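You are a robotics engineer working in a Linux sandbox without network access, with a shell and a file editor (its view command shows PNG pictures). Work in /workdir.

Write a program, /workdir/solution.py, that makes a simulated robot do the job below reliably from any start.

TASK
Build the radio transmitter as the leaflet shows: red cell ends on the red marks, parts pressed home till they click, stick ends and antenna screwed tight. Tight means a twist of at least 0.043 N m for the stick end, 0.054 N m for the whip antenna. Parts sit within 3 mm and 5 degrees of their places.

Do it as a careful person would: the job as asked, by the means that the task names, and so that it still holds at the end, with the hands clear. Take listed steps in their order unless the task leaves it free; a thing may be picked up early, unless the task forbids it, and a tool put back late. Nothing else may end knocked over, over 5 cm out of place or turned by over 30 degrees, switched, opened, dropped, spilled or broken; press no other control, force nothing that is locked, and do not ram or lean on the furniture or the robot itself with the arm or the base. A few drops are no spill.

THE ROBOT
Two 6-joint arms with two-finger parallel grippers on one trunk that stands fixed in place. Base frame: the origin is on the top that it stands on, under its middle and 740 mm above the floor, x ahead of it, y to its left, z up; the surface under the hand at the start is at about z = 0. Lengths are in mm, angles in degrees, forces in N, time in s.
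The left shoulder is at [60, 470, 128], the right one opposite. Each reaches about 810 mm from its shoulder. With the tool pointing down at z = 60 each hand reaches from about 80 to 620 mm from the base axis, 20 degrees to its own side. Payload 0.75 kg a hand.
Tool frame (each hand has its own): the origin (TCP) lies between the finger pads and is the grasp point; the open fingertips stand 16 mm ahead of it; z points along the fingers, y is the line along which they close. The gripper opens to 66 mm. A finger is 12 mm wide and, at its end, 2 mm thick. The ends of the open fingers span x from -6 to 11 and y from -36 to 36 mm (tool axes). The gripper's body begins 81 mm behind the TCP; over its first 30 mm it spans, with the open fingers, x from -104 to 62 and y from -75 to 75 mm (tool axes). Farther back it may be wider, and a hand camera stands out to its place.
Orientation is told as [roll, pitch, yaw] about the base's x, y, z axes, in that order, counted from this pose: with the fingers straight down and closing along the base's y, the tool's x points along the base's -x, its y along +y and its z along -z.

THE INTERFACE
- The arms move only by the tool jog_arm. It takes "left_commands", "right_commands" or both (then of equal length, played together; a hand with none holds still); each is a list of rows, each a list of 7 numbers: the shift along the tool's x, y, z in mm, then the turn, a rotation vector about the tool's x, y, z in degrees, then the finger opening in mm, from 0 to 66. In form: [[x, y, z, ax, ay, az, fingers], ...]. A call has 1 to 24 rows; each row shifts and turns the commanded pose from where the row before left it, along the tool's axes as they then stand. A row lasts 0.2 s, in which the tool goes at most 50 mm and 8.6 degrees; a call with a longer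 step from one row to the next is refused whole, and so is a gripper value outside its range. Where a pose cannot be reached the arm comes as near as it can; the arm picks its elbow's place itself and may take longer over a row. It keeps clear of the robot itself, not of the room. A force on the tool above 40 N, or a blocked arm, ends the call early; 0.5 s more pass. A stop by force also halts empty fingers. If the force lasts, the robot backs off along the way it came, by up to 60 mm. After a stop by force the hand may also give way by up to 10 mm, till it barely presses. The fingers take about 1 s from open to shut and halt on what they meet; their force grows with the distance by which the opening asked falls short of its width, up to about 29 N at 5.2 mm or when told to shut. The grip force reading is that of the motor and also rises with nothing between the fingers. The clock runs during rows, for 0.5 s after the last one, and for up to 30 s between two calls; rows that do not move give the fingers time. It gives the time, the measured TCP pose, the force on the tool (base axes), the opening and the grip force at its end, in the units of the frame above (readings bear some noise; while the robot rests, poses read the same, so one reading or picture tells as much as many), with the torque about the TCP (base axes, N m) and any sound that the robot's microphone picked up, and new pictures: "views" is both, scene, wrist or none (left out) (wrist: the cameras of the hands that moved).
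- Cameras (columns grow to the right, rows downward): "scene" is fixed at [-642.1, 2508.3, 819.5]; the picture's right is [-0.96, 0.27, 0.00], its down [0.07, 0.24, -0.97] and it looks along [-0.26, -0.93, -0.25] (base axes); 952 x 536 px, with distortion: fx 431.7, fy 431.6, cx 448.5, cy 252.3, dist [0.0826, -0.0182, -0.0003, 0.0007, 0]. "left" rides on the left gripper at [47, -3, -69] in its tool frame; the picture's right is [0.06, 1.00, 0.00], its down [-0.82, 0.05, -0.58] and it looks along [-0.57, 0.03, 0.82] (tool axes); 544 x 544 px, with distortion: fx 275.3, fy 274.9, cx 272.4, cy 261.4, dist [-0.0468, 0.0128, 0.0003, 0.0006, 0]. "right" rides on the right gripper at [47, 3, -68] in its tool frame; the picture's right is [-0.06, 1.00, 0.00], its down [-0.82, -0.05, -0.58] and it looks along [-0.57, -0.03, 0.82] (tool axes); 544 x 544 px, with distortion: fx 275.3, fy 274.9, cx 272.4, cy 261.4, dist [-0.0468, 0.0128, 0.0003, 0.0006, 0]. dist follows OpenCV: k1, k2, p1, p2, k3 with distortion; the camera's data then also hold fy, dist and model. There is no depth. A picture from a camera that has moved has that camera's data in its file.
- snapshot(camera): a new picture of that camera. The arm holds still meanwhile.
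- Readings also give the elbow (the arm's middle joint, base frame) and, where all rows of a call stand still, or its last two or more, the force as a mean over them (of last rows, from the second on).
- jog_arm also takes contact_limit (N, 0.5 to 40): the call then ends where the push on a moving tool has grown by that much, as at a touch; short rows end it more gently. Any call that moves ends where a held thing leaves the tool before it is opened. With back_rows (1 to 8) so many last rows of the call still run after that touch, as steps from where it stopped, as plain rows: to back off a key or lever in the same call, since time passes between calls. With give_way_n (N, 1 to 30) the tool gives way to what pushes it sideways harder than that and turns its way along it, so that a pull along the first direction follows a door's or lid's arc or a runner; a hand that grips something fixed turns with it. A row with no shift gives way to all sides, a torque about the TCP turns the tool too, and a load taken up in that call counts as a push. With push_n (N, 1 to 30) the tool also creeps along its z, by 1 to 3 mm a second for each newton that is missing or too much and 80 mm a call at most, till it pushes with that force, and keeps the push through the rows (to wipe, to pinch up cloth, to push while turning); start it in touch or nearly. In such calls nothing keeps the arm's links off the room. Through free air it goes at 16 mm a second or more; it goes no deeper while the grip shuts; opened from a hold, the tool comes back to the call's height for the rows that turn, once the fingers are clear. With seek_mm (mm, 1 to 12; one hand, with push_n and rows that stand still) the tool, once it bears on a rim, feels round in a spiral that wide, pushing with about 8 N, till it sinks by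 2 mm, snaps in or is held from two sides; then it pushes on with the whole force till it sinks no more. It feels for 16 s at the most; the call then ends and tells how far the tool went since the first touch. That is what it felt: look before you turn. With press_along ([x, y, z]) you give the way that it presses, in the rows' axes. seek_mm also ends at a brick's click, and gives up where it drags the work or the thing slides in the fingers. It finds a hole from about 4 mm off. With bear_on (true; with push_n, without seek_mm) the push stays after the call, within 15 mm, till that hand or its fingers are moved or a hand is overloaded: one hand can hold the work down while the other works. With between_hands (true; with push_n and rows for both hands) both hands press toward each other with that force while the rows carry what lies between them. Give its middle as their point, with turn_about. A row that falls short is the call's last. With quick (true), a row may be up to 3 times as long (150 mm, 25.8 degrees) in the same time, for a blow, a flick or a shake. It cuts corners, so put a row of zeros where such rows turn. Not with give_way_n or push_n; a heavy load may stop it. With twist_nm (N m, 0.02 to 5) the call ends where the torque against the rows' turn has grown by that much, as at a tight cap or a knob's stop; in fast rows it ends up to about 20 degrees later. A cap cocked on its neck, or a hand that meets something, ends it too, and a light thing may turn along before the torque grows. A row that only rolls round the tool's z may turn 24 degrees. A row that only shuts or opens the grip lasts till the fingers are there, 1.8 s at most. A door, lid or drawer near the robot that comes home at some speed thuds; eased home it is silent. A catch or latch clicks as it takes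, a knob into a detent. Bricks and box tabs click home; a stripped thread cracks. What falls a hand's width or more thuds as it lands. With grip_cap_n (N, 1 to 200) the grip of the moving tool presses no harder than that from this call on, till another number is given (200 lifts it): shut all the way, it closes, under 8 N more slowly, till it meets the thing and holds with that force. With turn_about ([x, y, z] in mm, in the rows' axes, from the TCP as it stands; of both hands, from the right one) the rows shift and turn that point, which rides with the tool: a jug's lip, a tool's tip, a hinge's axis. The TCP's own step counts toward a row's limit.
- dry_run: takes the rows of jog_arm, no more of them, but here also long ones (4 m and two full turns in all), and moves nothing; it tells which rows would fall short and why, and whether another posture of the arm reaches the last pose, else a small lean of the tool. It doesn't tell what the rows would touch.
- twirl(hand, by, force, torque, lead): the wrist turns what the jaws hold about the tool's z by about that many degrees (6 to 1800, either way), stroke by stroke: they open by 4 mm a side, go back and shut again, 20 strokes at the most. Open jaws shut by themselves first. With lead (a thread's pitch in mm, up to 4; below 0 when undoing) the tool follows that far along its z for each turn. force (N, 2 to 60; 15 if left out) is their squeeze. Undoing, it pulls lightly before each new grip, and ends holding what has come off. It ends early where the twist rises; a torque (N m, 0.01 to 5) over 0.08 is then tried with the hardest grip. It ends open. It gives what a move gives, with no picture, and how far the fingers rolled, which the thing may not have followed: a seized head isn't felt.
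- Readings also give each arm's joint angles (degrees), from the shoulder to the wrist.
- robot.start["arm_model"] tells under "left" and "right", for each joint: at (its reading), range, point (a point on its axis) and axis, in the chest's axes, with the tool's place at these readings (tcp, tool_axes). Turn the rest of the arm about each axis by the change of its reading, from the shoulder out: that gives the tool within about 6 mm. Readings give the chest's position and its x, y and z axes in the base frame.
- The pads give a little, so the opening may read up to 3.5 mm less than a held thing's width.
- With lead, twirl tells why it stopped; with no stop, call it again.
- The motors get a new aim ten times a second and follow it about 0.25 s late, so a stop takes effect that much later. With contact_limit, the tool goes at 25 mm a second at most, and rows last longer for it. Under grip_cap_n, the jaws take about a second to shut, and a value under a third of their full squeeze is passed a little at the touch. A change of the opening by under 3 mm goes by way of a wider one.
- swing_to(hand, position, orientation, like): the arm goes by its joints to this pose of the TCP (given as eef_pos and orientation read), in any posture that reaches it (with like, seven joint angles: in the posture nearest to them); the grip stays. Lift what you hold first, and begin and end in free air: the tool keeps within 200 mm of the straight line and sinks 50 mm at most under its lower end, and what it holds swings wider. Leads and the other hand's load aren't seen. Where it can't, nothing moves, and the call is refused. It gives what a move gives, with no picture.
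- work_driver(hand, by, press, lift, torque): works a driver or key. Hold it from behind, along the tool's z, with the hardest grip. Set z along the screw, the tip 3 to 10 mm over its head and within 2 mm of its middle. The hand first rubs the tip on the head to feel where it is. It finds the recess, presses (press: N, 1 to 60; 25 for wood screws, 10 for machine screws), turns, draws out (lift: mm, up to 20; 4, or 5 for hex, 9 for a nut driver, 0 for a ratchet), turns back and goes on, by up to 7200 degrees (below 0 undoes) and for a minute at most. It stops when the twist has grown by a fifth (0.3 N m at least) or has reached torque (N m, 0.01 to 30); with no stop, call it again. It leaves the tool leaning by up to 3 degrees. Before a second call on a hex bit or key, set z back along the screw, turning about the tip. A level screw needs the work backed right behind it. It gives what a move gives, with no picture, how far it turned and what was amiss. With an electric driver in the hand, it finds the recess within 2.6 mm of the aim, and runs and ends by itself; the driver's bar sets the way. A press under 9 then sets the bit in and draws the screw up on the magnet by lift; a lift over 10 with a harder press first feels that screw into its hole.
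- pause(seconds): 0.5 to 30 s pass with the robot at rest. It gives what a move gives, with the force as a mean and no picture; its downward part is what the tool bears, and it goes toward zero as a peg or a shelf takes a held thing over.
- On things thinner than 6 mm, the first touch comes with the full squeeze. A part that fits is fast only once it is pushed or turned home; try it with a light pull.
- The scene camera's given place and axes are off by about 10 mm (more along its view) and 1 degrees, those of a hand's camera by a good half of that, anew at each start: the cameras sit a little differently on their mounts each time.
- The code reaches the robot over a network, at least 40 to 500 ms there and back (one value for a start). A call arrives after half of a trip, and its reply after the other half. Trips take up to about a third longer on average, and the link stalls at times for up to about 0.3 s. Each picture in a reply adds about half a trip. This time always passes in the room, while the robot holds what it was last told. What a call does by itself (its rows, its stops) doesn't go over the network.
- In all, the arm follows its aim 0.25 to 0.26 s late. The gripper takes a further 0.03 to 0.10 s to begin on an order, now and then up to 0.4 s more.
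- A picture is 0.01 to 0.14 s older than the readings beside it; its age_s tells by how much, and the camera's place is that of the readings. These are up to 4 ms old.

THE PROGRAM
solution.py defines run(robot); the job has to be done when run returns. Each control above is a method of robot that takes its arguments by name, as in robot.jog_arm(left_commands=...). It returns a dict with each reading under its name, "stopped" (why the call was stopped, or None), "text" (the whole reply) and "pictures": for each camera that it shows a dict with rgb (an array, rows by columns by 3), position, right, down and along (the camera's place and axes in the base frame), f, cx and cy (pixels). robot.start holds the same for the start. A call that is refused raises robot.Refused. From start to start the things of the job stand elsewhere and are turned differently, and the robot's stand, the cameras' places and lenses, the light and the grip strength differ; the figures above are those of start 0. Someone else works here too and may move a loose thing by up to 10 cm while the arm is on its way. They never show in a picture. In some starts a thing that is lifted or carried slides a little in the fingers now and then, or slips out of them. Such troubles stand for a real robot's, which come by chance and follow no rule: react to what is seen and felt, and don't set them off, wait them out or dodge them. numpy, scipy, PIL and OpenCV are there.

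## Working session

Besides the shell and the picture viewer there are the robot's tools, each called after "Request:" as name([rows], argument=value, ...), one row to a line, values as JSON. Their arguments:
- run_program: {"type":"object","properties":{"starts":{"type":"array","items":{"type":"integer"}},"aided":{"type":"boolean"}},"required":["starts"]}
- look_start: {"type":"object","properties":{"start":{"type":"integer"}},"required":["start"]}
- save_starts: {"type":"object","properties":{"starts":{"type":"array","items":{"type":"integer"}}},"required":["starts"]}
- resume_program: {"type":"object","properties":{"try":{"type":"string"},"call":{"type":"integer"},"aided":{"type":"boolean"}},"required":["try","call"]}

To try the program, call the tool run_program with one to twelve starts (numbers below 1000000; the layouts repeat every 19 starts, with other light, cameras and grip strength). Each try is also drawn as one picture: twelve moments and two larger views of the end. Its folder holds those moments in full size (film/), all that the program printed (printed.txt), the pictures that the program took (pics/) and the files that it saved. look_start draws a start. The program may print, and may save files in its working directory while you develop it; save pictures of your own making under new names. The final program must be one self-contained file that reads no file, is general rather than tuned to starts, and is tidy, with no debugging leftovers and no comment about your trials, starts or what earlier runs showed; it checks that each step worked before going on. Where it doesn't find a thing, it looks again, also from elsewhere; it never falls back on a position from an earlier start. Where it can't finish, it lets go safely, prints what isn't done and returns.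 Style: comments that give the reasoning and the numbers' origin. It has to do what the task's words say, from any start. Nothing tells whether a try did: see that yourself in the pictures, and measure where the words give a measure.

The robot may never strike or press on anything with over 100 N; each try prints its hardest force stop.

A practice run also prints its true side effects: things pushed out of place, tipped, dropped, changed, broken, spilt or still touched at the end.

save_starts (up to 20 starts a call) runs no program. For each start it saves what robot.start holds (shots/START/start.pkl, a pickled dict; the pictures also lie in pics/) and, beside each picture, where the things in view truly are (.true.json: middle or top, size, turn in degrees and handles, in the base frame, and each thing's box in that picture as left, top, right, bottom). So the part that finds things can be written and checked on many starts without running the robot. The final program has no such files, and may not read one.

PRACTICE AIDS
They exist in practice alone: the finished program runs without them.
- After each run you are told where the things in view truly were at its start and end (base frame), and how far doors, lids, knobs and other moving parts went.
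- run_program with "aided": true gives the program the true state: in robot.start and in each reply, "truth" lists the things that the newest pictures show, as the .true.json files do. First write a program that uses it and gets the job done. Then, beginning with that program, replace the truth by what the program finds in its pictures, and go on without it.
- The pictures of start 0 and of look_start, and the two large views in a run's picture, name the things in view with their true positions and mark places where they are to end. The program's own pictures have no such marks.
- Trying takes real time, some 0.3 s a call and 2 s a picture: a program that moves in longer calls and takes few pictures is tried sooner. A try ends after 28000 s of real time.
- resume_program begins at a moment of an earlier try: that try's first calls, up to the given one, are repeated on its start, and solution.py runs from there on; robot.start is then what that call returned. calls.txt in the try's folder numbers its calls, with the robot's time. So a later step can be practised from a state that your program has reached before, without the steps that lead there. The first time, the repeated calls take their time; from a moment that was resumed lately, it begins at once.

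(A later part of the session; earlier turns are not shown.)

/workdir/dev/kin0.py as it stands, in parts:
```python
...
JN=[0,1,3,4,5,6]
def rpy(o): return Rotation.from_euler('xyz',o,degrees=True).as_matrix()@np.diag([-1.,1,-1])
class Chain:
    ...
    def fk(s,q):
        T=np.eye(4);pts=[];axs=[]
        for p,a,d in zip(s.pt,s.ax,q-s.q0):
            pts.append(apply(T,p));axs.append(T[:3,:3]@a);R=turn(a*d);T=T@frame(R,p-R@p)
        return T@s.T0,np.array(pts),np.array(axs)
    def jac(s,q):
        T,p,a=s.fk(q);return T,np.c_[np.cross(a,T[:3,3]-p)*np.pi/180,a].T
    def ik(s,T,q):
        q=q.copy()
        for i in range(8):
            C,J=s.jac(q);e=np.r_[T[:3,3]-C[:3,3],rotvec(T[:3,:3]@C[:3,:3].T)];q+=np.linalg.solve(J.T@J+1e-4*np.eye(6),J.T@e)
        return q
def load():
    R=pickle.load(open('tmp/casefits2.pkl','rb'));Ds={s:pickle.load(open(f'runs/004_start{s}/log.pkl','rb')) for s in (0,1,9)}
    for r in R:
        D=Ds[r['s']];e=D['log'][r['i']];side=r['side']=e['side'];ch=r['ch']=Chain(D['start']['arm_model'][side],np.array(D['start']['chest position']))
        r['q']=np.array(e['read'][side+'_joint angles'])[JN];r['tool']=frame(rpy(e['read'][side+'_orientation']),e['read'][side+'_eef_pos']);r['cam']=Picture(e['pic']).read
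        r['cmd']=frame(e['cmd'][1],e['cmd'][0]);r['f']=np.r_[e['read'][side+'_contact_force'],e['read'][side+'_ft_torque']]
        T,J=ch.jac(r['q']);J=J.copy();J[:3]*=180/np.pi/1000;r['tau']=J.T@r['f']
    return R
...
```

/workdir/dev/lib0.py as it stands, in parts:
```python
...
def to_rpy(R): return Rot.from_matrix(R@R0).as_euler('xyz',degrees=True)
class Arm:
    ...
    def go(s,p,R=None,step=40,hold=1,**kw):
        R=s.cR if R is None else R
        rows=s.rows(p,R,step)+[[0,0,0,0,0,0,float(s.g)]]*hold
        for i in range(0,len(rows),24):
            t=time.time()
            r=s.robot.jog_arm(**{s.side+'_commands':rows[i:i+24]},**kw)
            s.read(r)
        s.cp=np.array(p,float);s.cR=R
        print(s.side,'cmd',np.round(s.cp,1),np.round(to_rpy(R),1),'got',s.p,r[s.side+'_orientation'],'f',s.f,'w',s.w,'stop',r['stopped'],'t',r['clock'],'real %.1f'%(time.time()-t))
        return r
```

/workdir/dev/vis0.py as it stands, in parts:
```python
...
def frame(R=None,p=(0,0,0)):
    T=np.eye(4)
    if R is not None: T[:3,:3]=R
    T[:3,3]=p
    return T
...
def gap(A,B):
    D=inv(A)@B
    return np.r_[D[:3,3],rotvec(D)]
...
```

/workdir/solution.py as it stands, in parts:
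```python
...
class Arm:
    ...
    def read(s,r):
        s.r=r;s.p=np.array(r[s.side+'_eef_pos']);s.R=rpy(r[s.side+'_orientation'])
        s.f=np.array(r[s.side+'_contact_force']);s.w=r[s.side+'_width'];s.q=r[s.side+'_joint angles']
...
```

View /workdir/tmp/a.png

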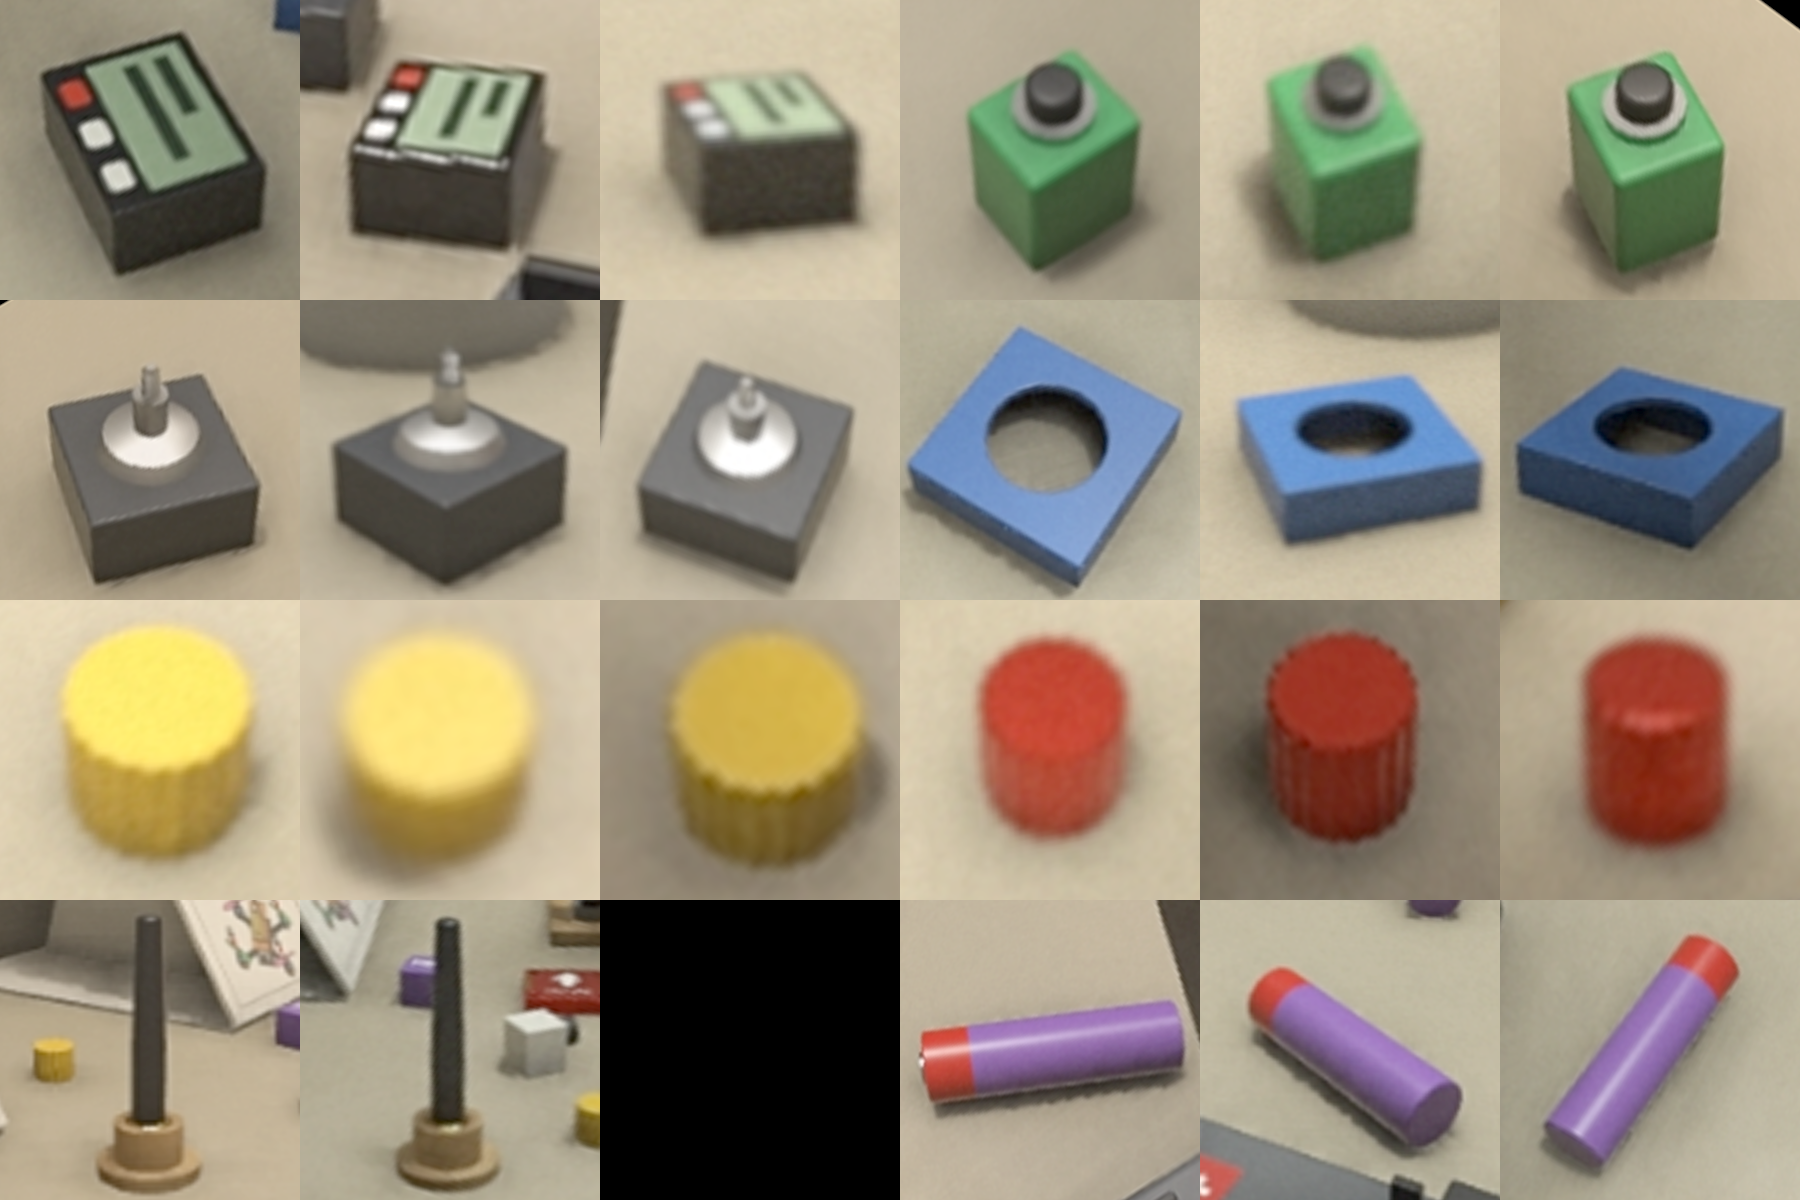

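```bash
cd /workdir; (cat dev/lib0.py; sed -n '1,/^class Picture/p' dev/vis0.py | head -n -1; echo "JN=[0,1,3,4,5,6]"; sed -n '/^class Chain/,/^def load/p' dev/kin0.py | head -n -1) | sed 's/^        print(s.side/        0 and print(s.side/' > dev/lib1.py; cp dev/lib1.py solution.py; cat >> solution.py <<'E'
def run(robot):
    A={s:Arm(robot,s) for s in ('left','right')};log=[]
    for side,sg in (('left',1),('right',-1)):
        a=A[side];o=A['right' if sg>0 else 'left'];ch=Chain(robot.start['arm_model'][side],np.array(robot.start['chest position']))
        o.go([250,-sg*330,250],rpy([0,0,0]))
        for p in ([330,sg*30,110],[260,sg*250,110]):
            a.go(p,rpy([0,0,0]));q=ch.ik(frame(a.cR,a.cp),np.array(a.q)[JN]);sg6=np.array([1,1,1,1,1,1.])
            off=0
            for d in [1.5,1.5]+[-.3]*12+[0,0]+[.3]*11+[.05]*5+[-3,-1,-.1,-.1,-.1]:
                off+=d;T=ch.fk(q+off*np.array([.5,-1,1,1,1,1]))[0];r=a.go(T[:3,3],T[:3,:3],hold=0)
                log.append(dict(side=side,cmd=T,off=off,r={k:v for k,v in r.items() if k!='pictures'}))
    pickle.dump(dict(log=log,start={k:v for k,v in robot.start.items() if k!='pictures'}),open('log.pkl','wb'))
    f=open('txt.txt','w')
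    def show(n,r): print(n,{k:v for k,v in r.items() if k not in('text','pictures') and not k.startswith(('left','chest'))},[l for l in r['text'].split('\n') if not l.startswith(('left_','right_','chest','clock'))],file=f)
    print(a.cp,to_rpy(a.cR),file=f)
    show('dry',robot.dry_run(right_commands=[[0,0,0,0,0,0,66]]))
    show('dry',robot.dry_run(right_commands=[[0,600,0,0,0,0,66]]))
    show('swing',robot.swing_to(hand='right',position=[150,-330,100],orientation=[0,0,0]))
    show('hold',robot.jog_arm(right_commands=[[0,0,0,0,0,0,0]]*2))
    show('down',robot.jog_arm(right_commands=[[0,0,10,0,0,0,0]]*12,contact_limit=4))
    show('hold',robot.jog_arm(right_commands=[[0,0,0,0,0,0,0]]*2))
    for n in (5,10,20):show('push',robot.jog_arm(right_commands=[[0,0,0,0,0,0,0]]*12,push_n=n))
    show('hold',robot.jog_arm(right_commands=[[0,0,0,0,0,0,0]]*2))
    for i in range(5):show('up',robot.jog_arm(right_commands=[[0,0,-10,0,0,0,0]]))
    for i in range(9):show('dn',robot.jog_arm(right_commands=[[0,0,10,0,0,0,0]]))
    for i in range(9):show('up',robot.jog_arm(right_commands=[[0,0,-10,0,0,0,0]]))
E
```

```text
(no output)
```

Request:
run_program(starts=[0,3])

```text
start 0: the program ran to its end; ended at 163 s after 187 calls; force stops 0; side effects: none; picture: runs/005_start0/film.png
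truly, at the start (base frame, mm): transmitter case middle [334.0, 50.0, 20.0], turned -90.0 degrees; stick gimbal middle [489.0, 283.0, 23.0], turned -86.0 degrees; screen module middle [235.0, 196.0, 11.0], turned -81.0 degrees; gimbal bezel middle [310.0, 246.0, 8.0], turned 152.0 degrees; stick end middle [468.0, 207.0, 8.0], turned -179.0 degrees; button module middle [211.0, -307.0, 14.0], turned 172.0 degrees; trim wheel middle [507.0, -55.0, 8.0], turned 178.0 degrees; round cell middle [102.0, -30.0, 9.0], turned -158.0 degrees; gimbal bezel middle [98.0, 92.0, 8.0], turned -10.0 degrees; stick end middle [393.0, -71.0, 8.0], turned -162.0 degrees; button module middle [364.0, -212.0, 14.0], turned -86.0 degrees; trim wheel middle [437.0, -215.0, 8.0], turned -92.0 degrees; round cell middle [219.0, -5.0, 9.0], turned -114.0 degrees; battery cover middle [444.0, -28.0, 11.0], turned -97.0 degrees; whip antenna middle [490.0, -190.0, 48.0], turned -90.0 degrees; drone battery middle [290.0, -280.0, 11.0], turned -84.0 degrees
truly, at the end (base frame, mm): transmitter case middle [334.0, 50.0, 20.0], turned -90.0 degrees; stick gimbal middle [489.0, 283.0, 23.0], turned -86.0 degrees; screen module middle [235.0, 196.0, 11.0], turned -81.0 degrees; gimbal bezel middle [310.0, 246.0, 8.0], turned 152.0 degrees; stick end middle [468.0, 207.0, 8.0], turned -179.0 degrees; trim wheel middle [507.0, -55.0, 8.0], turned 178.0 degrees; round cell middle [102.0, -30.0, 9.0], turned -158.0 degrees; gimbal bezel middle [98.0, 92.0, 8.0], turned -10.0 degrees; stick end middle [393.0, -71.0, 8.0], turned -162.0 degrees; battery cover middle [444.0, -28.0, 11.0], turned -97.0 degrees; whip antenna middle [490.0, -190.0, 48.0], turned -90.0 degrees; top deck middle [316.0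, -360.0, 16.0], turned -90.0 degrees; flight controller middle [380.0, -280.0, 4.0], turned -102.0 degrees; propeller tube middle [297.0, 475.0, 43.0], turned -90.0 degrees; quadcopter frame middle [365.0, -530.0, 36.0], turned -90.0 degrees; field battery middle [295.0, 545.0, 28.0], turned -20.0 degrees

start 3: the program ran to its end; ended at 220 s after 187 calls; force stops 0; side effects: none; picture: runs/005_start3/film.png
truly, at the start (base frame, mm): transmitter case middle [353.0, 31.0, 20.0], turned -90.0 degrees; stick gimbal middle [211.0, 83.0, 23.0], turned 157.0 degrees; stick gimbal middle [290.0, 183.0, 23.0], turned 62.0 degrees; screen module middle [180.0, 167.0, 11.0], turned 176.0 degrees; gimbal bezel middle [431.0, 238.0, 8.0], turned -20.0 degrees; stick end middle [448.0, -238.0, 8.0], turned 142.0 degrees; button module middle [475.0, -98.0, 14.0], turned 90.0 degrees; trim wheel middle [216.0, -114.0, 8.0], turned 93.0 degrees; round cell middle [414.0, -127.0, 9.0], turned 165.0 degrees; gimbal bezel middle [157.0, 274.0, 8.0], turned -35.0 degrees; stick end middle [242.0, -13.0, 8.0], turned -147.0 degrees; button module middle [453.0, -61.0, 14.0], turned -96.0 degrees; trim wheel middle [176.0, -68.0, 8.0], turned -47.0 degrees; round cell middle [378.0, -188.0, 9.0], turned 162.0 degrees; battery cover middle [482.0, 57.0, 11.0], turned 100.0 degrees; whip antenna middle [490.0, -190.0, 48.0], turned -90.0 degrees
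truly, at the end (base frame, mm): transmitter case middle [353.0, 31.0, 20.0], turned -90.0 degrees; stick gimbal middle [211.0, 83.0, 23.0], turned 157.0 degrees; stick gimbal middle [290.0, 183.0, 23.0], turned 62.0 degrees; screen module middle [180.0, 167.0, 11.0], turned 176.0 degrees; gimbal bezel middle [431.0, 238.0, 8.0], turned -20.0 degrees; stick end middle [448.0, -238.0, 8.0], turned 142.0 degrees; button module middle [475.0, -98.0, 14.0], turned 90.0 degrees; trim wheel middle [216.0, -114.0, 8.0], turned 93.0 degrees; round cell middle [414.0, -127.0, 9.0], turned 165.0 degrees; gimbal bezel middle [157.0, 274.0, 8.0], turned -35.0 degrees; stick end middle [242.0, -13.0, 8.0], turned -147.0 degrees; button module middle [453.0, -61.0, 14.0], turned -96.0 degrees; trim wheel middle [176.0, -68.0, 8.0], turned -47.0 degrees; round cell middle [378.0, -188.0, 9.0], turned 162.0 degrees; battery cover middle [482.0, 57.0, 11.0], turned 100.0 degrees; whip antenna middle [490.0, -190.0, 48.0], turned -90.0 degrees
```

```bash
cd /workdir; cat > dev/fr0.py <<'E'
from kin0 import *
for s in (0,3):
    D=pickle.load(open(f'runs/005_start{s}/log.pkl','rb'));rows=[]
    for e in D['log']:
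        side=e['side'];r=e['r'];ch=Chain(D['start']['arm_model'][side],np.array(D['start']['chest position']))
        q=np.array(r[side+'_joint angles'])[JN];qr=ch.ik(frame(rpy(r[side+'_orientation']),r[side+'_eef_pos']),q);qc=ch.ik(e['cmd'],q)
        T,J=ch.jac(qr);J[:3]*=180/np.pi/1000;tau=J.T@np.r_[r[side+'_contact_force'],r[side+'_ft_torque']]
        rows.append(np.r_[e['off'],qr,qc-qr,tau])
    rows=np.array(rows).reshape(4,-1,19)
    if s==0:
        for r in rows[0]: print('%5.2f'%r[0],r[1:7]-rows[0][0,1:7],r[7:13],r[13:])
    for R in rows:
        print(s,'lag-',R[10:14,7:13].mean(0),'lag+',R[24:27,7:13].mean(0),'K',np.array([np.polyfit(R[:,7+j],R[:,13+j],1) for j in range(6)]).T.ravel())
E
python3 dev/fr0.py; python3 - <<'E'
import re
for l in open('/workdir/runs/005_start0/txt.txt'):
    l=re.sub(r"'right_(joint angles|elbow)': \[.*?\],? ?","",l).replace('right_','').replace("'",'').replace('contact_','').replace('orientation','o').replace('stopped: None,','')
    l=re.sub(r"right joints allow.*?\]","",l);l=re.sub(r"width.*?force: [\d.]+","",l)
    print(l[:330].rstrip())
E
```

```text
 1.50 [0. 0. 0. 0. 0. 0.] [ 0.24 -0.69  0.38  0.28  0.31  0.02] [-0.03 -0.36 -1.16 -0.   -0.9   0.01]
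 3.00 [ 0.87 -0.55  1.27  1.3   1.75  1.39] [ 0.12 -1.64  0.6   0.48  0.06  0.13] [-0.41 -0.05 -1.6  -0.2  -1.44  0.  ]
 2.70 [ 0.9  -0.62  1.37  1.3   1.72  1.42] [-0.06 -1.27  0.2   0.18 -0.2  -0.2 ] [ 0.27  0.06 -0.93  0.12 -0.76  0.02]
 2.40 [ 0.75 -0.7   1.42  1.25  1.63  1.18] [-0.06 -0.89 -0.14 -0.06 -0.41 -0.26] [-0.09  0.71  0.85 -0.07  0.33  0.02]
 2.10 [ 0.75 -0.67  1.17  0.57  1.38  0.86] [-0.21 -0.63 -0.2   0.32 -0.46 -0.23] [0.13 0.76 1.12 0.08 0.66 0.  ]
 1.80 [ 0.54 -0.72  1.16  0.58  0.78  0.56] [-0.15 -0.28 -0.48 -0.   -0.17 -0.24] [ 0.29  0.32  0.78  0.08  0.57 -0.02]
 1.50 [ 0.48 -0.67  0.74  0.34  0.56  0.44] [-0.24 -0.03 -0.37 -0.05 -0.24 -0.41] [0.36 0.82 1.6  0.16 1.02 0.01]
 1.20 [ 0.34 -0.62  0.2  -0.14  0.46 -0.14] [-0.24  0.23 -0.13  0.13 -0.44 -0.13] [-0.1   0.38  1.35 -0.02  1.04  0.01]
 0.90 [ 0.28 -0.53 -0.15 -0.43  0.22 -0.26] [-0.34  0.44 -0.07  0.11 -0.5  -0.31] [ 0.01  0.87  1.92 -0.    1.31 -0.02]
 0.60 [-0.12 -0.45 -0.12 -0.51 -0.76 -0.66] [-0.09  0.65 -0.41 -0.11  0.17 -0.22] [-0.22  0.12  0.31 -0.07  0.29  0.  ]
 0.30 [-0.23 -0.12 -0.42 -0.79 -0.7  -1.25] [-0.12  0.63 -0.4  -0.13 -0.19  0.07] [0.29 0.5  1.68 0.16 1.22 0.03]
 0.00 [-0.31  0.38 -0.9  -1.27 -0.89 -1.37] [-0.2   0.43 -0.22  0.05 -0.29 -0.1 ] [0.19 0.74 1.77 0.1  1.25 0.02]
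-0.30 [-0.45  0.43 -1.05 -1.45 -1.27 -1.49] [-0.21  0.68 -0.38 -0.06 -0.22 -0.28] [0.35 0.59 1.61 0.2  1.2  0.03]
-0.60 [-0.54  0.8  -1.48 -1.99 -1.3  -1.63] [-0.27  0.6  -0.25  0.17 -0.48 -0.45] [-0.21  0.69  1.84 -0.02  1.35  0.04]
-0.60 [-0.53  0.99 -1.72 -2.07 -1.3  -1.6 ] [-0.28  0.42 -0.    0.26 -0.49 -0.47] [-0.06  0.75  1.93  0.03  1.4  -0.  ]
-0.60 [-0.55  0.95 -1.67 -2.02 -1.39 -1.63] [-0.26  0.46 -0.05  0.2  -0.39 -0.44] [-0.12  0.75  1.64 -0.01  1.12 -0.02]
-0.30 [-0.6   0.97 -1.71 -1.79 -1.36 -1.7 ] [-0.06  0.14  0.28  0.28 -0.13 -0.07] [0.09 0.45 0.87 0.03 0.51 0.03]
 0.00 [-0.58  1.02 -1.31 -1.7  -1.4  -1.69] [ 0.07 -0.22  0.18  0.48  0.21  0.22] [-0.14 -0.12 -0.72 -0.12 -0.56 -0.04]
 0.30 [-0.53  0.98 -1.18 -1.3  -1.36 -1.09] [ 0.17 -0.47  0.35  0.39  0.47 -0.09] [ 0.04 -0.88 -1.43 -0.03 -0.88 -0.04]
 0.60 [-0.5   0.96 -0.81 -0.87 -0.86 -1.  ] [ 0.29 -0.75  0.29  0.26  0.28  0.13] [ 0.07  0.22 -0.39  0.   -0.53 -0.  ]
 0.90 [-0.1   0.92 -0.71 -0.81 -0.43 -0.52] [ 0.04 -1.01  0.49  0.49  0.14 -0.06] [-0.31 -0.16 -1.08 -0.1  -0.93  0.02]
 1.20 [-0.02  0.93 -0.29 -0.4  -0.16 -0.4 ] [ 0.11 -1.32  0.36  0.39  0.18  0.12] [-0.04  0.34 -0.39 -0.04 -0.6  -0.01]
 1.50 [ 0.03  0.87 -0.22  0.02  0.29 -0.3 ] [ 0.21 -1.57  0.59  0.26  0.02  0.32] [-0.08 -0.17 -1.17 -0.06 -1.03 -0.03]
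 1.80 [0.23 0.8  0.07 0.29 0.66 0.36] [ 0.16 -1.79  0.61  0.29 -0.05 -0.04] [ 0.02 -0.35 -1.73  0.   -1.39  0.04]
 2.10 [0.51 0.43 0.51 0.52 0.82 0.61] [ 0.04 -1.73  0.47  0.37  0.1   0.02] [-0.14 -0.44 -1.71 -0.08 -1.28 -0.01]
 2.40 [0.6  0.04 0.88 0.8  0.75 0.78] [ 0.09 -1.63  0.39  0.38  0.46  0.14] [ 0.16 -0.27 -1.7   0.08 -1.37 -0.03]
 2.70 [ 0.76 -0.09  1.    1.38  1.39  1.07] [ 0.08 -1.81  0.57  0.11  0.12  0.15] [ 0.2   0.06 -1.27  0.09 -1.2  -0.  ]
 2.75 [ 0.79 -0.15  1.04  1.32  1.72  1.1 ] [ 0.07 -1.8   0.58  0.21 -0.16  0.17] [ 0.23  0.48 -0.3   0.14 -0.56 -0.03]
 2.80 [ 0.78 -0.26  1.19  1.37  1.6   1.08] [ 0.11 -1.74  0.48  0.22  0.02  0.24] [-0.06 -0.09 -1.26  0.   -1.09 -0.02]
 2.85 [ 0.8  -0.28  1.08  1.37  1.73  1.11] [ 0.11 -1.76  0.64  0.26 -0.07  0.26] [-0.38 -0.29 -1.74 -0.13 -1.39  0.02]
 2.90 [ 0.91 -0.34  1.12  1.38  1.75  1.22] [ 0.04 -1.76  0.66  0.31 -0.03  0.21] [-0.04 -0.49 -1.53  0.09 -1.11 -0.01]
 2.95 [ 0.94 -0.48  1.23  1.39  1.77  1.35] [ 0.03 -1.66  0.6   0.35 -0.01  0.13] [-0.18  0.1  -1.14 -0.06 -1.12 -0.03]
-0.05 [-0.4   0.6  -1.5  -1.1  -0.41 -1.47] [-0.14  0.25  0.33 -0.17 -0.82 -0.05] [0.07 0.41 1.58 0.07 1.29 0.02]
-1.05 [-0.9   1.64 -2.54 -2.1  -1.64 -2.37] [-0.14  0.22  0.37 -0.16 -0.6  -0.15] [-0.22  0.61  1.53 -0.08  1.14 -0.  ]
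-1.15 [-0.91  1.76 -2.72 -2.13 -1.72 -2.38] [-0.17  0.19  0.44 -0.23 -0.61 -0.24] [ 0.25  0.28  1.3   0.15  1.09 -0.  ]
-1.25 [-0.98  1.79 -2.69 -2.5  -2.13 -2.51] [-0.15  0.27  0.32  0.03 -0.31 -0.21] [ 0.06 -0.15  0.35  0.07  0.44 -0.  ]
-1.35 [-0.97  2.01 -2.98 -2.56 -1.98 -2.5 ] [-0.21  0.15  0.51 -0.01 -0.56 -0.32] [0.05 0.48 1.69 0.05 1.29 0.02]
0 lag- [-0.2   0.59 -0.31  0.01 -0.3  -0.19] lag+ [ 0.07 -1.72  0.48  0.29  0.23  0.1 ] K [-0.29  0.29 -2.67 -0.23 -2.63 -0.04 -0.    0.37  0.67  0.06 -0.37 -0.  ]
0 lag- [-0.06  0.86 -0.46 -0.23 -0.25 -0.15] lag+ [ 0.07 -0.65  0.44  0.18  0.33  0.13] K [-0.36  0.24 -2.58 -0.35 -2.02 -0.06 -0.04  0.06  0.2  -0.04  0.03  0.  ]
0 lag- [-0.15  0.35 -0.12 -0.03 -0.48 -0.17] lag+ [ 0.19 -1.72  0.23  0.33  0.26  0.2 ] K [-0.56  0.24 -2.7  -0.31 -2.65 -0.04  0.04  0.36  0.29  0.06 -0.33 -0.  ]
0 lag- [-0.16  0.74 -0.48 -0.32 -0.25 -0.11] lag+ [ 0.23 -0.59  0.2   0.06  0.67  0.21] K [-0.34  0.26 -2.47 -0.28 -2.03 -0.04 -0.03  0.04 -0.37 -0.04  0.36 -0.01]
3 lag- [-0.18  0.4  -0.11 -0.09 -0.4  -0.21] lag+ [ 0.11 -2.13  0.79  0.25 -0.08  0.13] K [-0.92  0.13 -2.77 -0.48 -2.69 -0.03  0.02  0.23  1.02  0.09 -0.88 -0.  ]
3 lag- [-0.18  0.84 -0.47 -0.18 -0.24 -0.12] lag+ [ 0.08 -1.05  0.57  0.18  0.22  0.05] K [-0.46  0.19 -2.42 -0.46 -2.   -0.04 -0.03  0.11  0.22 -0.04 -0.01 -0.  ]
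3 lag- [-0.11  0.6  -0.4   0.01 -0.37 -0.17] lag+ [ 0.15 -1.65  0.21  0.42  0.33  0.29] K [-0.56  0.19 -2.42 -0.1  -2.51 -0.04 -0.    0.19 -0.4   0.02  0.08 -0.  ]
3 lag- [-0.03  0.85 -0.43 -0.26 -0.39 -0.06] lag+ [ 0.09 -0.71  0.11  0.19  0.68  0.12] K [-0.28  0.17 -3.35 -0.2  -1.72 -0.04 -0.01  0.03 -0.56 -0.01  0.23  0.  ]
[ 273.79849849 -246.54921068  109.45803215] [ 0.12387365 -1.81869255  1.24061716]
dry { every row is in reach: } [every row is in reach]
dry { right hand would fall short: row 1 (row 1: the arm is stretched; short by 280.0 mm and 0.0 degrees; no clear posture reaches the last pose from here)} [right hand would fall short: row 1 (row 1: the arm is stretched; short by 280.0 mm and 0.0 degrees; no clear posture reaches the last pose from here)]
swing { clock: 128.5, eef_pos: [152.0, -329.3, 97.9], o: [-0.4, 0.0, 0.1], force: [2.4, 2.2, -0.8], ft_torque: [0.09, -0.11, 0.01], , } []
hold { clock: 130.3, eef_pos: [150.6, -329.8, 97.3], o: [-0.4, 0.2, 0.1], force: [1.3, 1.7, -0.1], mean force: [1.48, 2.1, 0.15], ft_torque: [0.08, -0.1, 0.03], , "} [""]
down {stopped: "stopped in row 10 (right hand): the force on the tool changed by as much as was asked; the commanded pose now lies on the rows line, as far along as the tool got", clock: 134.8, eef_pos: [149.1, -330.2, 15.8], o: [-0.1, 0.1, 0.0], force: [0.1, -0.8, -0.7], ft_torque: [0.1, -0.08, 0.0], , right hand out of reach,
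hold { clock: 135.7, eef_pos: [148.7, -330.6, 15.9], o: [-0.2, 0.2, 0.0], force: [0.1, 1.3, -0.8], mean force: [0.4, -0.03, -1.17], ft_torque: [0.12, -0.04, -0.01], , "} [""]
push { clock: 138.7, eef_pos: [148.7, -330.6, 15.8], o: [-0.2, 0.2, 0.1], force: [1.6, 0.7, 3.8], mean force: [0.58, -0.61, 6.73], ft_torque: [-0.04, 0.04, -0.05], , "} [""]
push { clock: 141.7, eef_pos: [148.6, -330.6, 15.8], o: [-0.2, 0.1, 0.1], force: [-0.2, -3.1, 15.0], mean force: [-0.24, -2.63, 12.08], ft_torque: [-0.14, 0.24, 0.02], , "} [""]
push { clock: 144.6, eef_pos: [148.6, -330.6, 15.7], o: [-0.1, 0.1, 0.1], force: [-1.9, -5.5, 25.7], mean force: [-2.16, -5.87, 22.1], ft_torque: [-0.2, 0.33, 0.03], , "} [""]
hold { clock: 145.6, eef_pos: [148.6, -330.6, 15.7], o: [-0.1, 0.1, 0.1], force: [-2.1, -7.4, 27.8], mean force: [-2.37, -6.89, 26.94], ft_torque: [-0.19, 0.35, 0.03], , "} [""]
up { clock: 146.4, eef_pos: [146.2, -335.2, 18.5], o: [-1.0, 0.7, 0.1], force: [0.2, 0.5, -2.4], ft_torque: [0.12, -0.06, -0.05], , "} [""]
up { clock: 147.2, eef_pos: [145.2, -336.3, 28.3], o: [-1.1, 0.7, 0.1], force: [-1.6, 0.2, -3.9], ft_torque: [0.06, -0.08, -0.03], , "} [""]
up { clock: 147.9, eef_pos: [145.7, -335.9, 37.9], o: [-1.1, 0.7, 0.1], force: [-0.3, -0.4, -2.6], ft_torque: [0.1, -0.11, 0.04], , "} [""]
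up { clock: 148.7, eef_pos: [146.0, -335.4, 47.6], o: [-1.1, 0.7, 0.0], force: [-0.4, 0.9, -3.1], ft_torque: [0.12, -0.08, 0.01], , "} [""]
up { clock: 149.5, eef_pos: [146.0, -335.3, 57.2], o: [-1.1, 0.7, 0.1], force: [0.0, 0.2, -3.2], ft_torque: [0.08, -0.07, -0.01], , "} [""]
dn { clock: 150.2, eef_pos: [148.8, -331.1, 54.6], o: [0.1, -0.1, 0.1], force: [-0.4, 0.8, 2.2], ft_torque: [-0.11, 0.05, 0.0], , "} [""]
dn { clock: 151.0, eef_pos: [149.0, -330.9, 44.4], o: [0.1, -0.1, 0.1], force: [1.3, -0.3, 2.4], ft_torque: [-0.09, 0.04, 0.02], , "} [""]
dn { clock: 151.8, eef_pos: [149.0, -329.7, 34.6], o: [0.1, -0.1, 0.0], force: [0.0, -0.4, 2.8], ft_torque: [-0.09, 0.06, 0.01], , "} [""]
dn { clock: 152.6, eef_pos: [148.5, -330.3, 25.0], o: [0.1, 0.0, 0.1], force: [0.0, -0.8, 2.6], ft_torque: [-0.09, 0.05, -0.03], , "} [""]
dn { clock: 153.3, eef_pos: [149.2, -330.0, 15.8], o: [0.2, -0.1, 0.1], force: [-1.6, -2.8, 18.6], ft_torque: [-0.17, 0.28, -0.02], , "} [""]
dn { clock: 154.1, eef_pos: [149.2, -330.0, 15.7], o: [0.2, -0.1, 0.1], force: [-2.4, -3.0, 24.9], ft_torque: [-0.21, 0.32, 0.06], , right hand out of reach, approached as far as the arm can: "row 1 (row 1: the arm would meet the robots body; short by 10.0 mm and 0.0 degrees)", "} ["right hand out of reach, approached as far as
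dn { clock: 154.9, eef_pos: [149.2, -330.0, 15.7], o: [0.2, -0.1, 0.1], force: [-2.4, -3.3, 26.7], ft_torque: [-0.16, 0.29, 0.01], , right hand out of reach, approached as far as the arm can: "row 1 (row 1: the arm would meet the robots body; short by 10.0 mm and 0.0 degrees)", "} ["right hand out of reach, approached as far as
dn { clock: 155.7, eef_pos: [149.2, -330.0, 15.7], o: [0.2, -0.1, 0.1], force: [-3.7, -4.2, 29.7], ft_torque: [-0.16, 0.35, 0.04], , right hand out of reach, approached as far as the arm can: "row 1 (row 1: the arm would meet the robots body; short by 9.0 mm and 0.0 degrees)", "} ["right hand out of reach, approached as far as t
dn { clock: 156.4, eef_pos: [149.2, -330.0, 15.7], o: [0.2, -0.1, 0.1], force: [-4.0, -5.4, 30.6], ft_torque: [-0.19, 0.33, 0.05], , right hand out of reach, approached as far as the arm can: "row 1 (row 1: the arm would meet the robots body; short by 10.0 mm and 0.0 degrees)", "} ["right hand out of reach, approached as far as
up { clock: 157.2, eef_pos: [146.2, -334.5, 17.0], o: [-0.9, 0.6, 0.1], force: [-1.2, 1.1, -3.4], ft_torque: [0.11, -0.05, 0.0], , "} [""]
up { clock: 158.0, eef_pos: [145.7, -335.4, 26.2], o: [-1.1, 0.7, 0.0], force: [0.0, 0.3, -3.5], ft_torque: [0.09, -0.07, 0.01], , "} [""]
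up { clock: 158.7, eef_pos: [146.2, -334.8, 36.4], o: [-1.1, 0.7, 0.0], force: [1.0, -0.1, -3.0], ft_torque: [0.11, -0.05, 0.01], , "} [""]
up { clock: 159.5, eef_pos: [146.2, -335.5, 46.4], o: [-1.1, 0.7, 0.0], force: [0.1, -0.4, -3.6], ft_torque: [0.09, -0.08, 0.01], , "} [""]
up { clock: 160.3, eef_pos: [146.4, -334.6, 55.4], o: [-1.1, 0.7, 0.0], force: [1.3, -0.1, -4.0], ft_torque: [0.1, -0.07, 0.03], , "} [""]
up { clock: 161.1, eef_pos: [146.2, -334.0, 65.3], o: [-1.1, 0.7, 0.0], force: [1.0, -0.1, -3.2], ft_torque: [0.1, -0.07, -0.02], , "} [""]
up { clock: 161.8, eef_pos: [146.4, -334.1, 74.4], o: [-1.1, 0.7, 0.0], force: [1.0, 0.5, -3.6], ft_torque: [0.11, -0.09, 0.0], , "} [""]
up { clock: 162.6, eef_pos: [146.7, -333.6, 85.2], o: [-1.1, 0.7, 0.0], force: [0.7, -0.2, -2.1], ft_torque: [0.09, -0.1, 0.01], , "} [""]
up { clock: 163.4, eef_pos: [147.3, -332.5, 94.7], o: [-1.1, 0.7, 0.1], force: [-0.8, 0.5, -2.9], ft_torque: [0.11, -0.07, 0.01], , "} [""]
```

```bash
cd /workdir; cat > dev/fr1.py <<'E'
from kin0 import *
D=pickle.load(open(f'runs/005_start3/log.pkl','rb'))
for e in D['log'][2*37+10:3*37]:
    side=e['side'];r=e['r'];ch=Chain(D['start']['arm_model'][side],np.array(D['start']['chest position']))
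    q=np.array(r[side+'_joint angles'])[JN];T=frame(rpy(r[side+'_orientation']),r[side+'_eef_pos']);qr=ch.ik(T,q);qc=ch.ik(e['cmd'],q)
    print('%5.2f %.1f'%(e['off'],r['clock']),T[:3,3],r[side+'_orientation'],q,qr-q,qc-q,r['left_eef_pos'])
E
python3 dev/fr1.py; sed -n 6p runs/005_start0/txt.txt | cut -c 300-1500
```

```text
 0.30 103.6 [324.2 -33.3 113.7] [-0.3, 0.6, -0.1] [58.7 33.3 62.9  0.4 84.4 58.7] [-0.01 -0.05  0.15  0.   -0.11 -0.  ] [-0.08  0.66 -0.6  -0.06 -0.35  0.02] [251.9, 327.7, 248.3]
 0.00 104.6 [328.  -32.  113.4] [-0.2, -0.1, 0.0] [58.6 33.6 62.5 -0.2 84.  58.7] [ 0.02  0.02 -0.03  0.05  0.05 -0.12] [-0.13  0.66 -0.5   0.24 -0.25 -0.28] [251.9, 327.8, 248.5]
-0.30 105.7 [331.2 -30.9 112.5] [-0.1, -0.3, -0.1] [58.4 34.1 61.9 -0.3 84.  58.5] [ 0.02  0.01 -0.11  0.03  0.05  0.  ] [-0.08  0.46 -0.2   0.04 -0.55 -0.38] [251.9, 327.8, 248.7]
-0.60 106.8 [334.1 -30.  111.3] [0.2, -0.7, 0.3] [58.2 34.3 61.7 -0.5 83.5 57.9] [ 0.07 -0.01 -0.    0.05 -0.02  0.07] [-0.03  0.56 -0.3  -0.06 -0.35 -0.08] [251.8, 327.8, 248.8]
-0.60 107.8 [334.5 -29.8 111.3] [0.2, -0.8, 0.3] [58.2 34.3 61.6 -0.5 83.5 57.9] [ 0.08  0.04  0.02 -0.03 -0.04  0.08] [-0.03  0.56 -0.2  -0.06 -0.35 -0.08] [251.8, 327.8, 248.9]
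-0.60 108.9 [334.6 -29.7 111.3] [0.3, -0.8, 0.3] [58.2 34.3 61.6 -0.5 83.4 57.9] [ 0.05  0.    0.08  0.02 -0.05  0.05] [-0.03  0.56 -0.2  -0.06 -0.25 -0.08] [251.8, 327.9, 249.0]
-0.30 109.9 [334.7 -29.3 111.2] [0.3, -0.8, 0.3] [58.2 34.4 61.6 -0.5 83.4 57.9] [ 0.07  0.   -0.07  0.02  0.    0.07] [0.12 0.16 0.1  0.24 0.05 0.22] [251.9, 328.0, 249.0]
 0.00 111.1 [332.2 -30.2 109.9] [0.0, -0.3, -0.1] [58.4 34.4 61.8 -0.3 83.7 58.4] [-0.05 -0.03  0.03  0.08 -0.04  0.02] [ 0.07 -0.14  0.2   0.34  0.05  0.02] [251.9, 328.0, 249.1]
 0.30 112.2 [329.2 -30.4 107.5] [-0.1, 0.3, -0.1] [58.4 34.4 62.3  0.2 83.6 58.4] [ 0.04 -0.05  0.03  0.05 -0.02  0.06] [ 0.22 -0.44 -0.    0.14  0.45  0.32] [251.9, 328.0, 249.2]
 0.60 113.2 [326.3 -30.9 105.4] [-0.5, 0.6, -0.5] [58.7 34.3 62.7  0.3 83.7 59.1] [-0.03  0.06  0.02  0.   -0.03 -0.02] [ 0.07 -0.64 -0.1   0.34  0.65 -0.08] [251.8, 328.0, 249.3]
 0.90 114.3 [322.7 -31.9 104.7] [-1.0, 1.1, -0.5] [58.9 34.3 62.9  0.4 84.2 59.3] [-0.02  0.01  0.06  0.08 -0.03 -0.03] [ 0.02 -0.94 -0.    0.54  0.45  0.02] [251.8, 328.0, 249.3]
 1.20 115.4 [319.5 -32.1 104.6] [-1.2, 1.8, -0.5] [59.  34.3 63.   1.  84.6 59.3] [-0.02  0.01 -0.02 -0.01  0.07  0.01] [ 0.07 -1.24  0.2   0.24  0.35  0.32] [251.8, 328.0, 249.4]
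 1.50 116.4 [316.8 -32.1 104. ] [-1.5, 2.0, -0.9] [59.2 34.3 63.2  1.  84.8 60. ] [ 0.03 -0.   -0.07  0.03  0.08 -0.06] [ 0.02 -1.54  0.3   0.54  0.45 -0.08] [251.8, 328.1, 249.5]
 1.80 117.4 [313.7 -32.9 103.7] [-1.5, 2.7, -1.0] [59.2 34.  63.6  1.6 85.  60. ] [ 0.04  0.06  0.02  0.05 -0.02 -0.03] [ 0.17 -1.54  0.2   0.24  0.55  0.22] [251.8, 328.1, 249.5]
 2.10 118.6 [311.2 -34.5 104.6] [-2.1, 3.1, -1.2] [59.3 34.  63.7  1.7 85.7 60.3] [ 0.07 -0.01 -0.11  0.01  0.09 -0.02] [ 0.22 -1.84  0.4   0.44  0.15  0.22] [251.7, 328.0, 249.6]
 2.40 119.6 [308.2 -34.8 106.4] [-2.0, 3.4, -1.4] [59.5 33.5 64.1  2.1 85.8 60.6] [ 0.01  0.07 -0.11 -0.06  0.07 -0.  ] [ 0.17 -1.64  0.3   0.34  0.35  0.22] [251.7, 328.0, 249.7]
 2.70 120.7 [304.3 -37.  106.6] [-2.2, 3.8, -1.4] [59.6 33.  64.9  2.3 85.9 60.7] [ 0.07 -0.04  0.11  0.   -0.09 -0.  ] [ 0.22 -1.44 -0.2   0.44  0.55  0.42] [251.7, 328.0, 249.7]
 2.75 121.7 [303.9 -37.2 106.9] [-2.2, 3.9, -1.4] [59.7 33.  64.9  2.4 86.  60.7] [-0.04 -0.09  0.15 -0.01 -0.12 -0.02] [ 0.14 -1.49 -0.15  0.39  0.5   0.47] [251.7, 328.0, 249.8]
 2.80 122.8 [302.6 -38.  107.1] [-2.5, 4.2, -1.8] [59.7 32.9 64.9  2.6 86.3 61.1] [-0.02  0.01  0.14 -0.06 -0.02 -0.02] [ 0.17 -1.44 -0.1   0.24  0.25  0.12] [251.7, 328.0, 249.8]
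 2.85 123.9 [302.5 -38.  107.4] [-2.5, 4.2, -1.8] [59.7 32.9 65.   2.6 86.4 61.1] [-0.01 -0.01  0.01 -0.06 -0.08 -0.  ] [ 0.19 -1.49 -0.15  0.29  0.2   0.17] [251.6, 328.0, 249.9]
 2.90 125.0 [302.6 -37.9 107.9] [-2.5, 4.2, -1.9] [59.7 32.9 65.   2.6 86.4 61.2] [-0.01 -0.   -0.1  -0.05  0.02 -0.01] [ 0.22 -1.54 -0.1   0.34  0.25  0.12] [251.6, 328.1, 249.9]
 2.95 126.0 [301.6 -37.5 108.2] [-2.4, 4.2, -1.9] [59.8 32.8 65.   2.6 86.4 61.3] [-0.01 -0.02  0.04  0.   -0.09 -0.01] [ 0.14 -1.49 -0.05  0.39  0.3   0.07] [251.6, 328.1, 250.0]
-0.05 127.2 [328.5 -32.1 112.3] [0.0, -0.2, 0.1] [58.5 33.5 63.  -0.1 83.5 58.4] [ 0.06  0.   -0.12 -0.03  0.04  0.02] [-0.06  0.81 -1.05  0.09  0.2  -0.03] [251.6, 328.1, 250.0]
-1.05 128.6 [339.1 -30.8 108.4] [0.1, -1.3, 0.5] [57.9 34.6 61.7 -1.  82.9 57.6] [ 0.07  0.04 -0.04 -0.01  0.03 -0.06] [ 0.04  0.71 -0.75 -0.01 -0.2  -0.23] [251.6, 328.1, 250.1]
-1.15 129.6 [340.8 -30.1 107.7] [0.2, -1.4, 0.5] [57.8 34.9 61.3 -1.  82.8 57.5] [ 0.06  0.01  0.03 -0.04  0.05 -0.07] [ 0.09  0.51 -0.45 -0.11 -0.2  -0.23] [251.5, 328.1, 250.1]
-1.25 130.6 [341.9 -29.6 108.1] [0.3, -1.6, 0.8] [57.8 35.  61.1 -1.2 82.8 57.1] [ 0.03 -0.02  0.04  0.05 -0.02  0.01] [ 0.04  0.51 -0.35 -0.01 -0.3   0.07] [251.5, 328.1, 250.1]
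-1.35 131.7 [342.8 -29.4 108.3] [0.3, -1.8, 0.8] [57.8 35.1 60.9 -1.4 82.8 57.1] [ 0.02 -0.06  0.1   0.08 -0.05  0.02] [-0.01  0.51 -0.25  0.09 -0.4  -0.03] [251.3, 328.0, 250.3]
: [0.1, -0.8, -0.7], 'right_ft_torque': [0.1, -0.08, 0.0], 'right_width': 0.0, 'right_gripper_force': 22.6, 'right_joint angles': [57.4, -19.3, 0.0, 155.1, 0.1, 44.3, 57.2], 'right_elbow': [36.9, -506.0, 431.0], 'right hand out of reach, approached as far as the arm can': "row 9 (row 9: the arm would meet the robot's body; short by 4.0 mm and 0.0 degrees)", "right joints allow a turn about the tool's z of": [110.0, -230.0], 'stopped in row 10 (right hand)': "the force on the tool changed by as much as was asked; the commanded pose now lies on the row's line, as far along as the tool got"} ["right hand out of reach, approached as far as the arm can: row 9 (row 9: the arm would meet the robot's body; short by 4.0 mm and 0.0 degrees)", "right joints allow a turn about the tool's z of: [110.0, -230.0]", "stopped in row 10 (right hand): the force on the tool changed by as much as was asked; the commanded pose now lies on the row's line, as far along as the tool got"]
```

```bash
cd /workdir; cp dev/lib1.py solution.py; cat >> solution.py <<'E'
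def run(robot):
    a=Arm(robot,'left');side='left';ch=Chain(robot.start['arm_model'][side],np.array(robot.start['chest position']));log=[]
    Arm(robot,'right').go([250,-330,250])
    def play(Ts,tag):
        rows=[];C=frame(a.cR,a.cp)
        for T in Ts: rows.append([*map(float,gap(C,T)),66.]);C=T
        a.cR,a.cp=C[:3,:3],C[:3,3];r=robot.jog_arm(left_commands=rows);a.read(r)
        log.append(dict(side=side,cmd=C,tag=tag,r={k:v for k,v in r.items() if k!='pictures'}))
    a.go([330,40,100],rpy([0,0,0]));q=ch.ik(frame(a.cR,a.cp),np.array(a.q)[JN]);s=np.array([1,1,1,1,1,1.])
    F=lambda q:ch.fk(q)[0]
    play([F(q+s*k*.3) for k in range(1,7)],'ramp');q=q+s*1.8
    for k in range(8):play([F(q)],'wait')
    for k in range(25):q=q+s*.04;play([F(q)],'step')
    q=q-s*2.8
    amp=np.array([.35,1.4,.8,.5,.6,.4]);rng=np.random.default_rng(0)
    for n,per in((12,1),(24,2),(8,1)):
      for k in range(6):
        play([F(q+rng.choice([-1,1],6)*amp*1.2)]*2,'off')
        play([F(q+amp*1.5*(1-(i//per+1)/(n//per))*(-1)**(i//per)) for i in range(n)],'dither%d'%n)
    pickle.dump(dict(log=log,start={k:v for k,v in robot.start.items() if k!='pictures'}),open('log.pkl','wb'))
E
cat > dev/fr2.py <<'E'
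from kin0 import *
import glob
D=pickle.load(open(sorted(glob.glob('runs/*/log.pkl'))[-1],'rb'))
for e in D['log']:
    side=e['side'];r=e['r'];ch=Chain(D['start']['arm_model'][side],np.array(D['start']['chest position']))
    q=np.array(r[side+'_joint angles'])[JN];T=frame(rpy(r[side+'_orientation']),r[side+'_eef_pos']);qr=ch.ik(T,q);qc=ch.ik(e['cmd'],q)
    if e['tag']!='off':print('%s %.1f'%(e['tag'],r['clock']),T[:3,3],q,qc-q)
E
```

```text
(no output)
```

Request:
run_program(starts=[0])

```text
start 0: the program ran to its end; ended at 112 s after 72 calls; force stops 0; side effects: none; picture: runs/006_start0/film.png
truly, at the start (base frame, mm): transmitter case middle [334.0, 50.0, 20.0], turned -90.0 degrees; stick gimbal middle [489.0, 283.0, 23.0], turned -86.0 degrees; screen module middle [235.0, 196.0, 11.0], turned -81.0 degrees; gimbal bezel middle [310.0, 246.0, 8.0], turned 152.0 degrees; stick end middle [468.0, 207.0, 8.0], turned -179.0 degrees; button module middle [211.0, -307.0, 14.0], turned 172.0 degrees; trim wheel middle [507.0, -55.0, 8.0], turned 178.0 degrees; round cell middle [102.0, -30.0, 9.0], turned -158.0 degrees; gimbal bezel middle [98.0, 92.0, 8.0], turned -10.0 degrees; stick end middle [393.0, -71.0, 8.0], turned -162.0 degrees; button module middle [364.0, -212.0, 14.0], turned -86.0 degrees; trim wheel middle [437.0, -215.0, 8.0], turned -92.0 degrees; round cell middle [219.0, -5.0, 9.0], turned -114.0 degrees; battery cover middle [444.0, -28.0, 11.0], turned -97.0 degrees; whip antenna middle [490.0, -190.0, 48.0], turned -90.0 degrees; drone battery middle [290.0, -280.0, 11.0], turned -84.0 degrees
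truly, at the end (base frame, mm): transmitter case middle [334.0, 50.0, 20.0], turned -90.0 degrees; stick gimbal middle [489.0, 283.0, 23.0], turned -86.0 degrees; screen module middle [235.0, 196.0, 11.0], turned -81.0 degrees; gimbal bezel middle [310.0, 246.0, 8.0], turned 152.0 degrees; stick end middle [468.0, 207.0, 8.0], turned -179.0 degrees; button module middle [211.0, -307.0, 14.0], turned 172.0 degrees; trim wheel middle [507.0, -55.0, 8.0], turned 178.0 degrees; round cell middle [102.0, -30.0, 9.0], turned -158.0 degrees; gimbal bezel middle [98.0, 92.0, 8.0], turned -10.0 degrees; stick end middle [393.0, -71.0, 8.0], turned -162.0 degrees; button module middle [364.0, -212.0, 14.0], turned -86.0 degrees; trim wheel middle [437.0, -215.0, 8.0], turned -92.0 degrees; battery cover middle [444.0, -28.0, 11.0], turned -97.0 degrees; whip antenna middle [490.0, -190.0, 48.0], turned -90.0 degrees; drone battery middle [290.0, -280.0, 11.0], turned -84.0 degrees; top deck middle [316.0, -360.0, 16.0], turned -90.0 degrees
```

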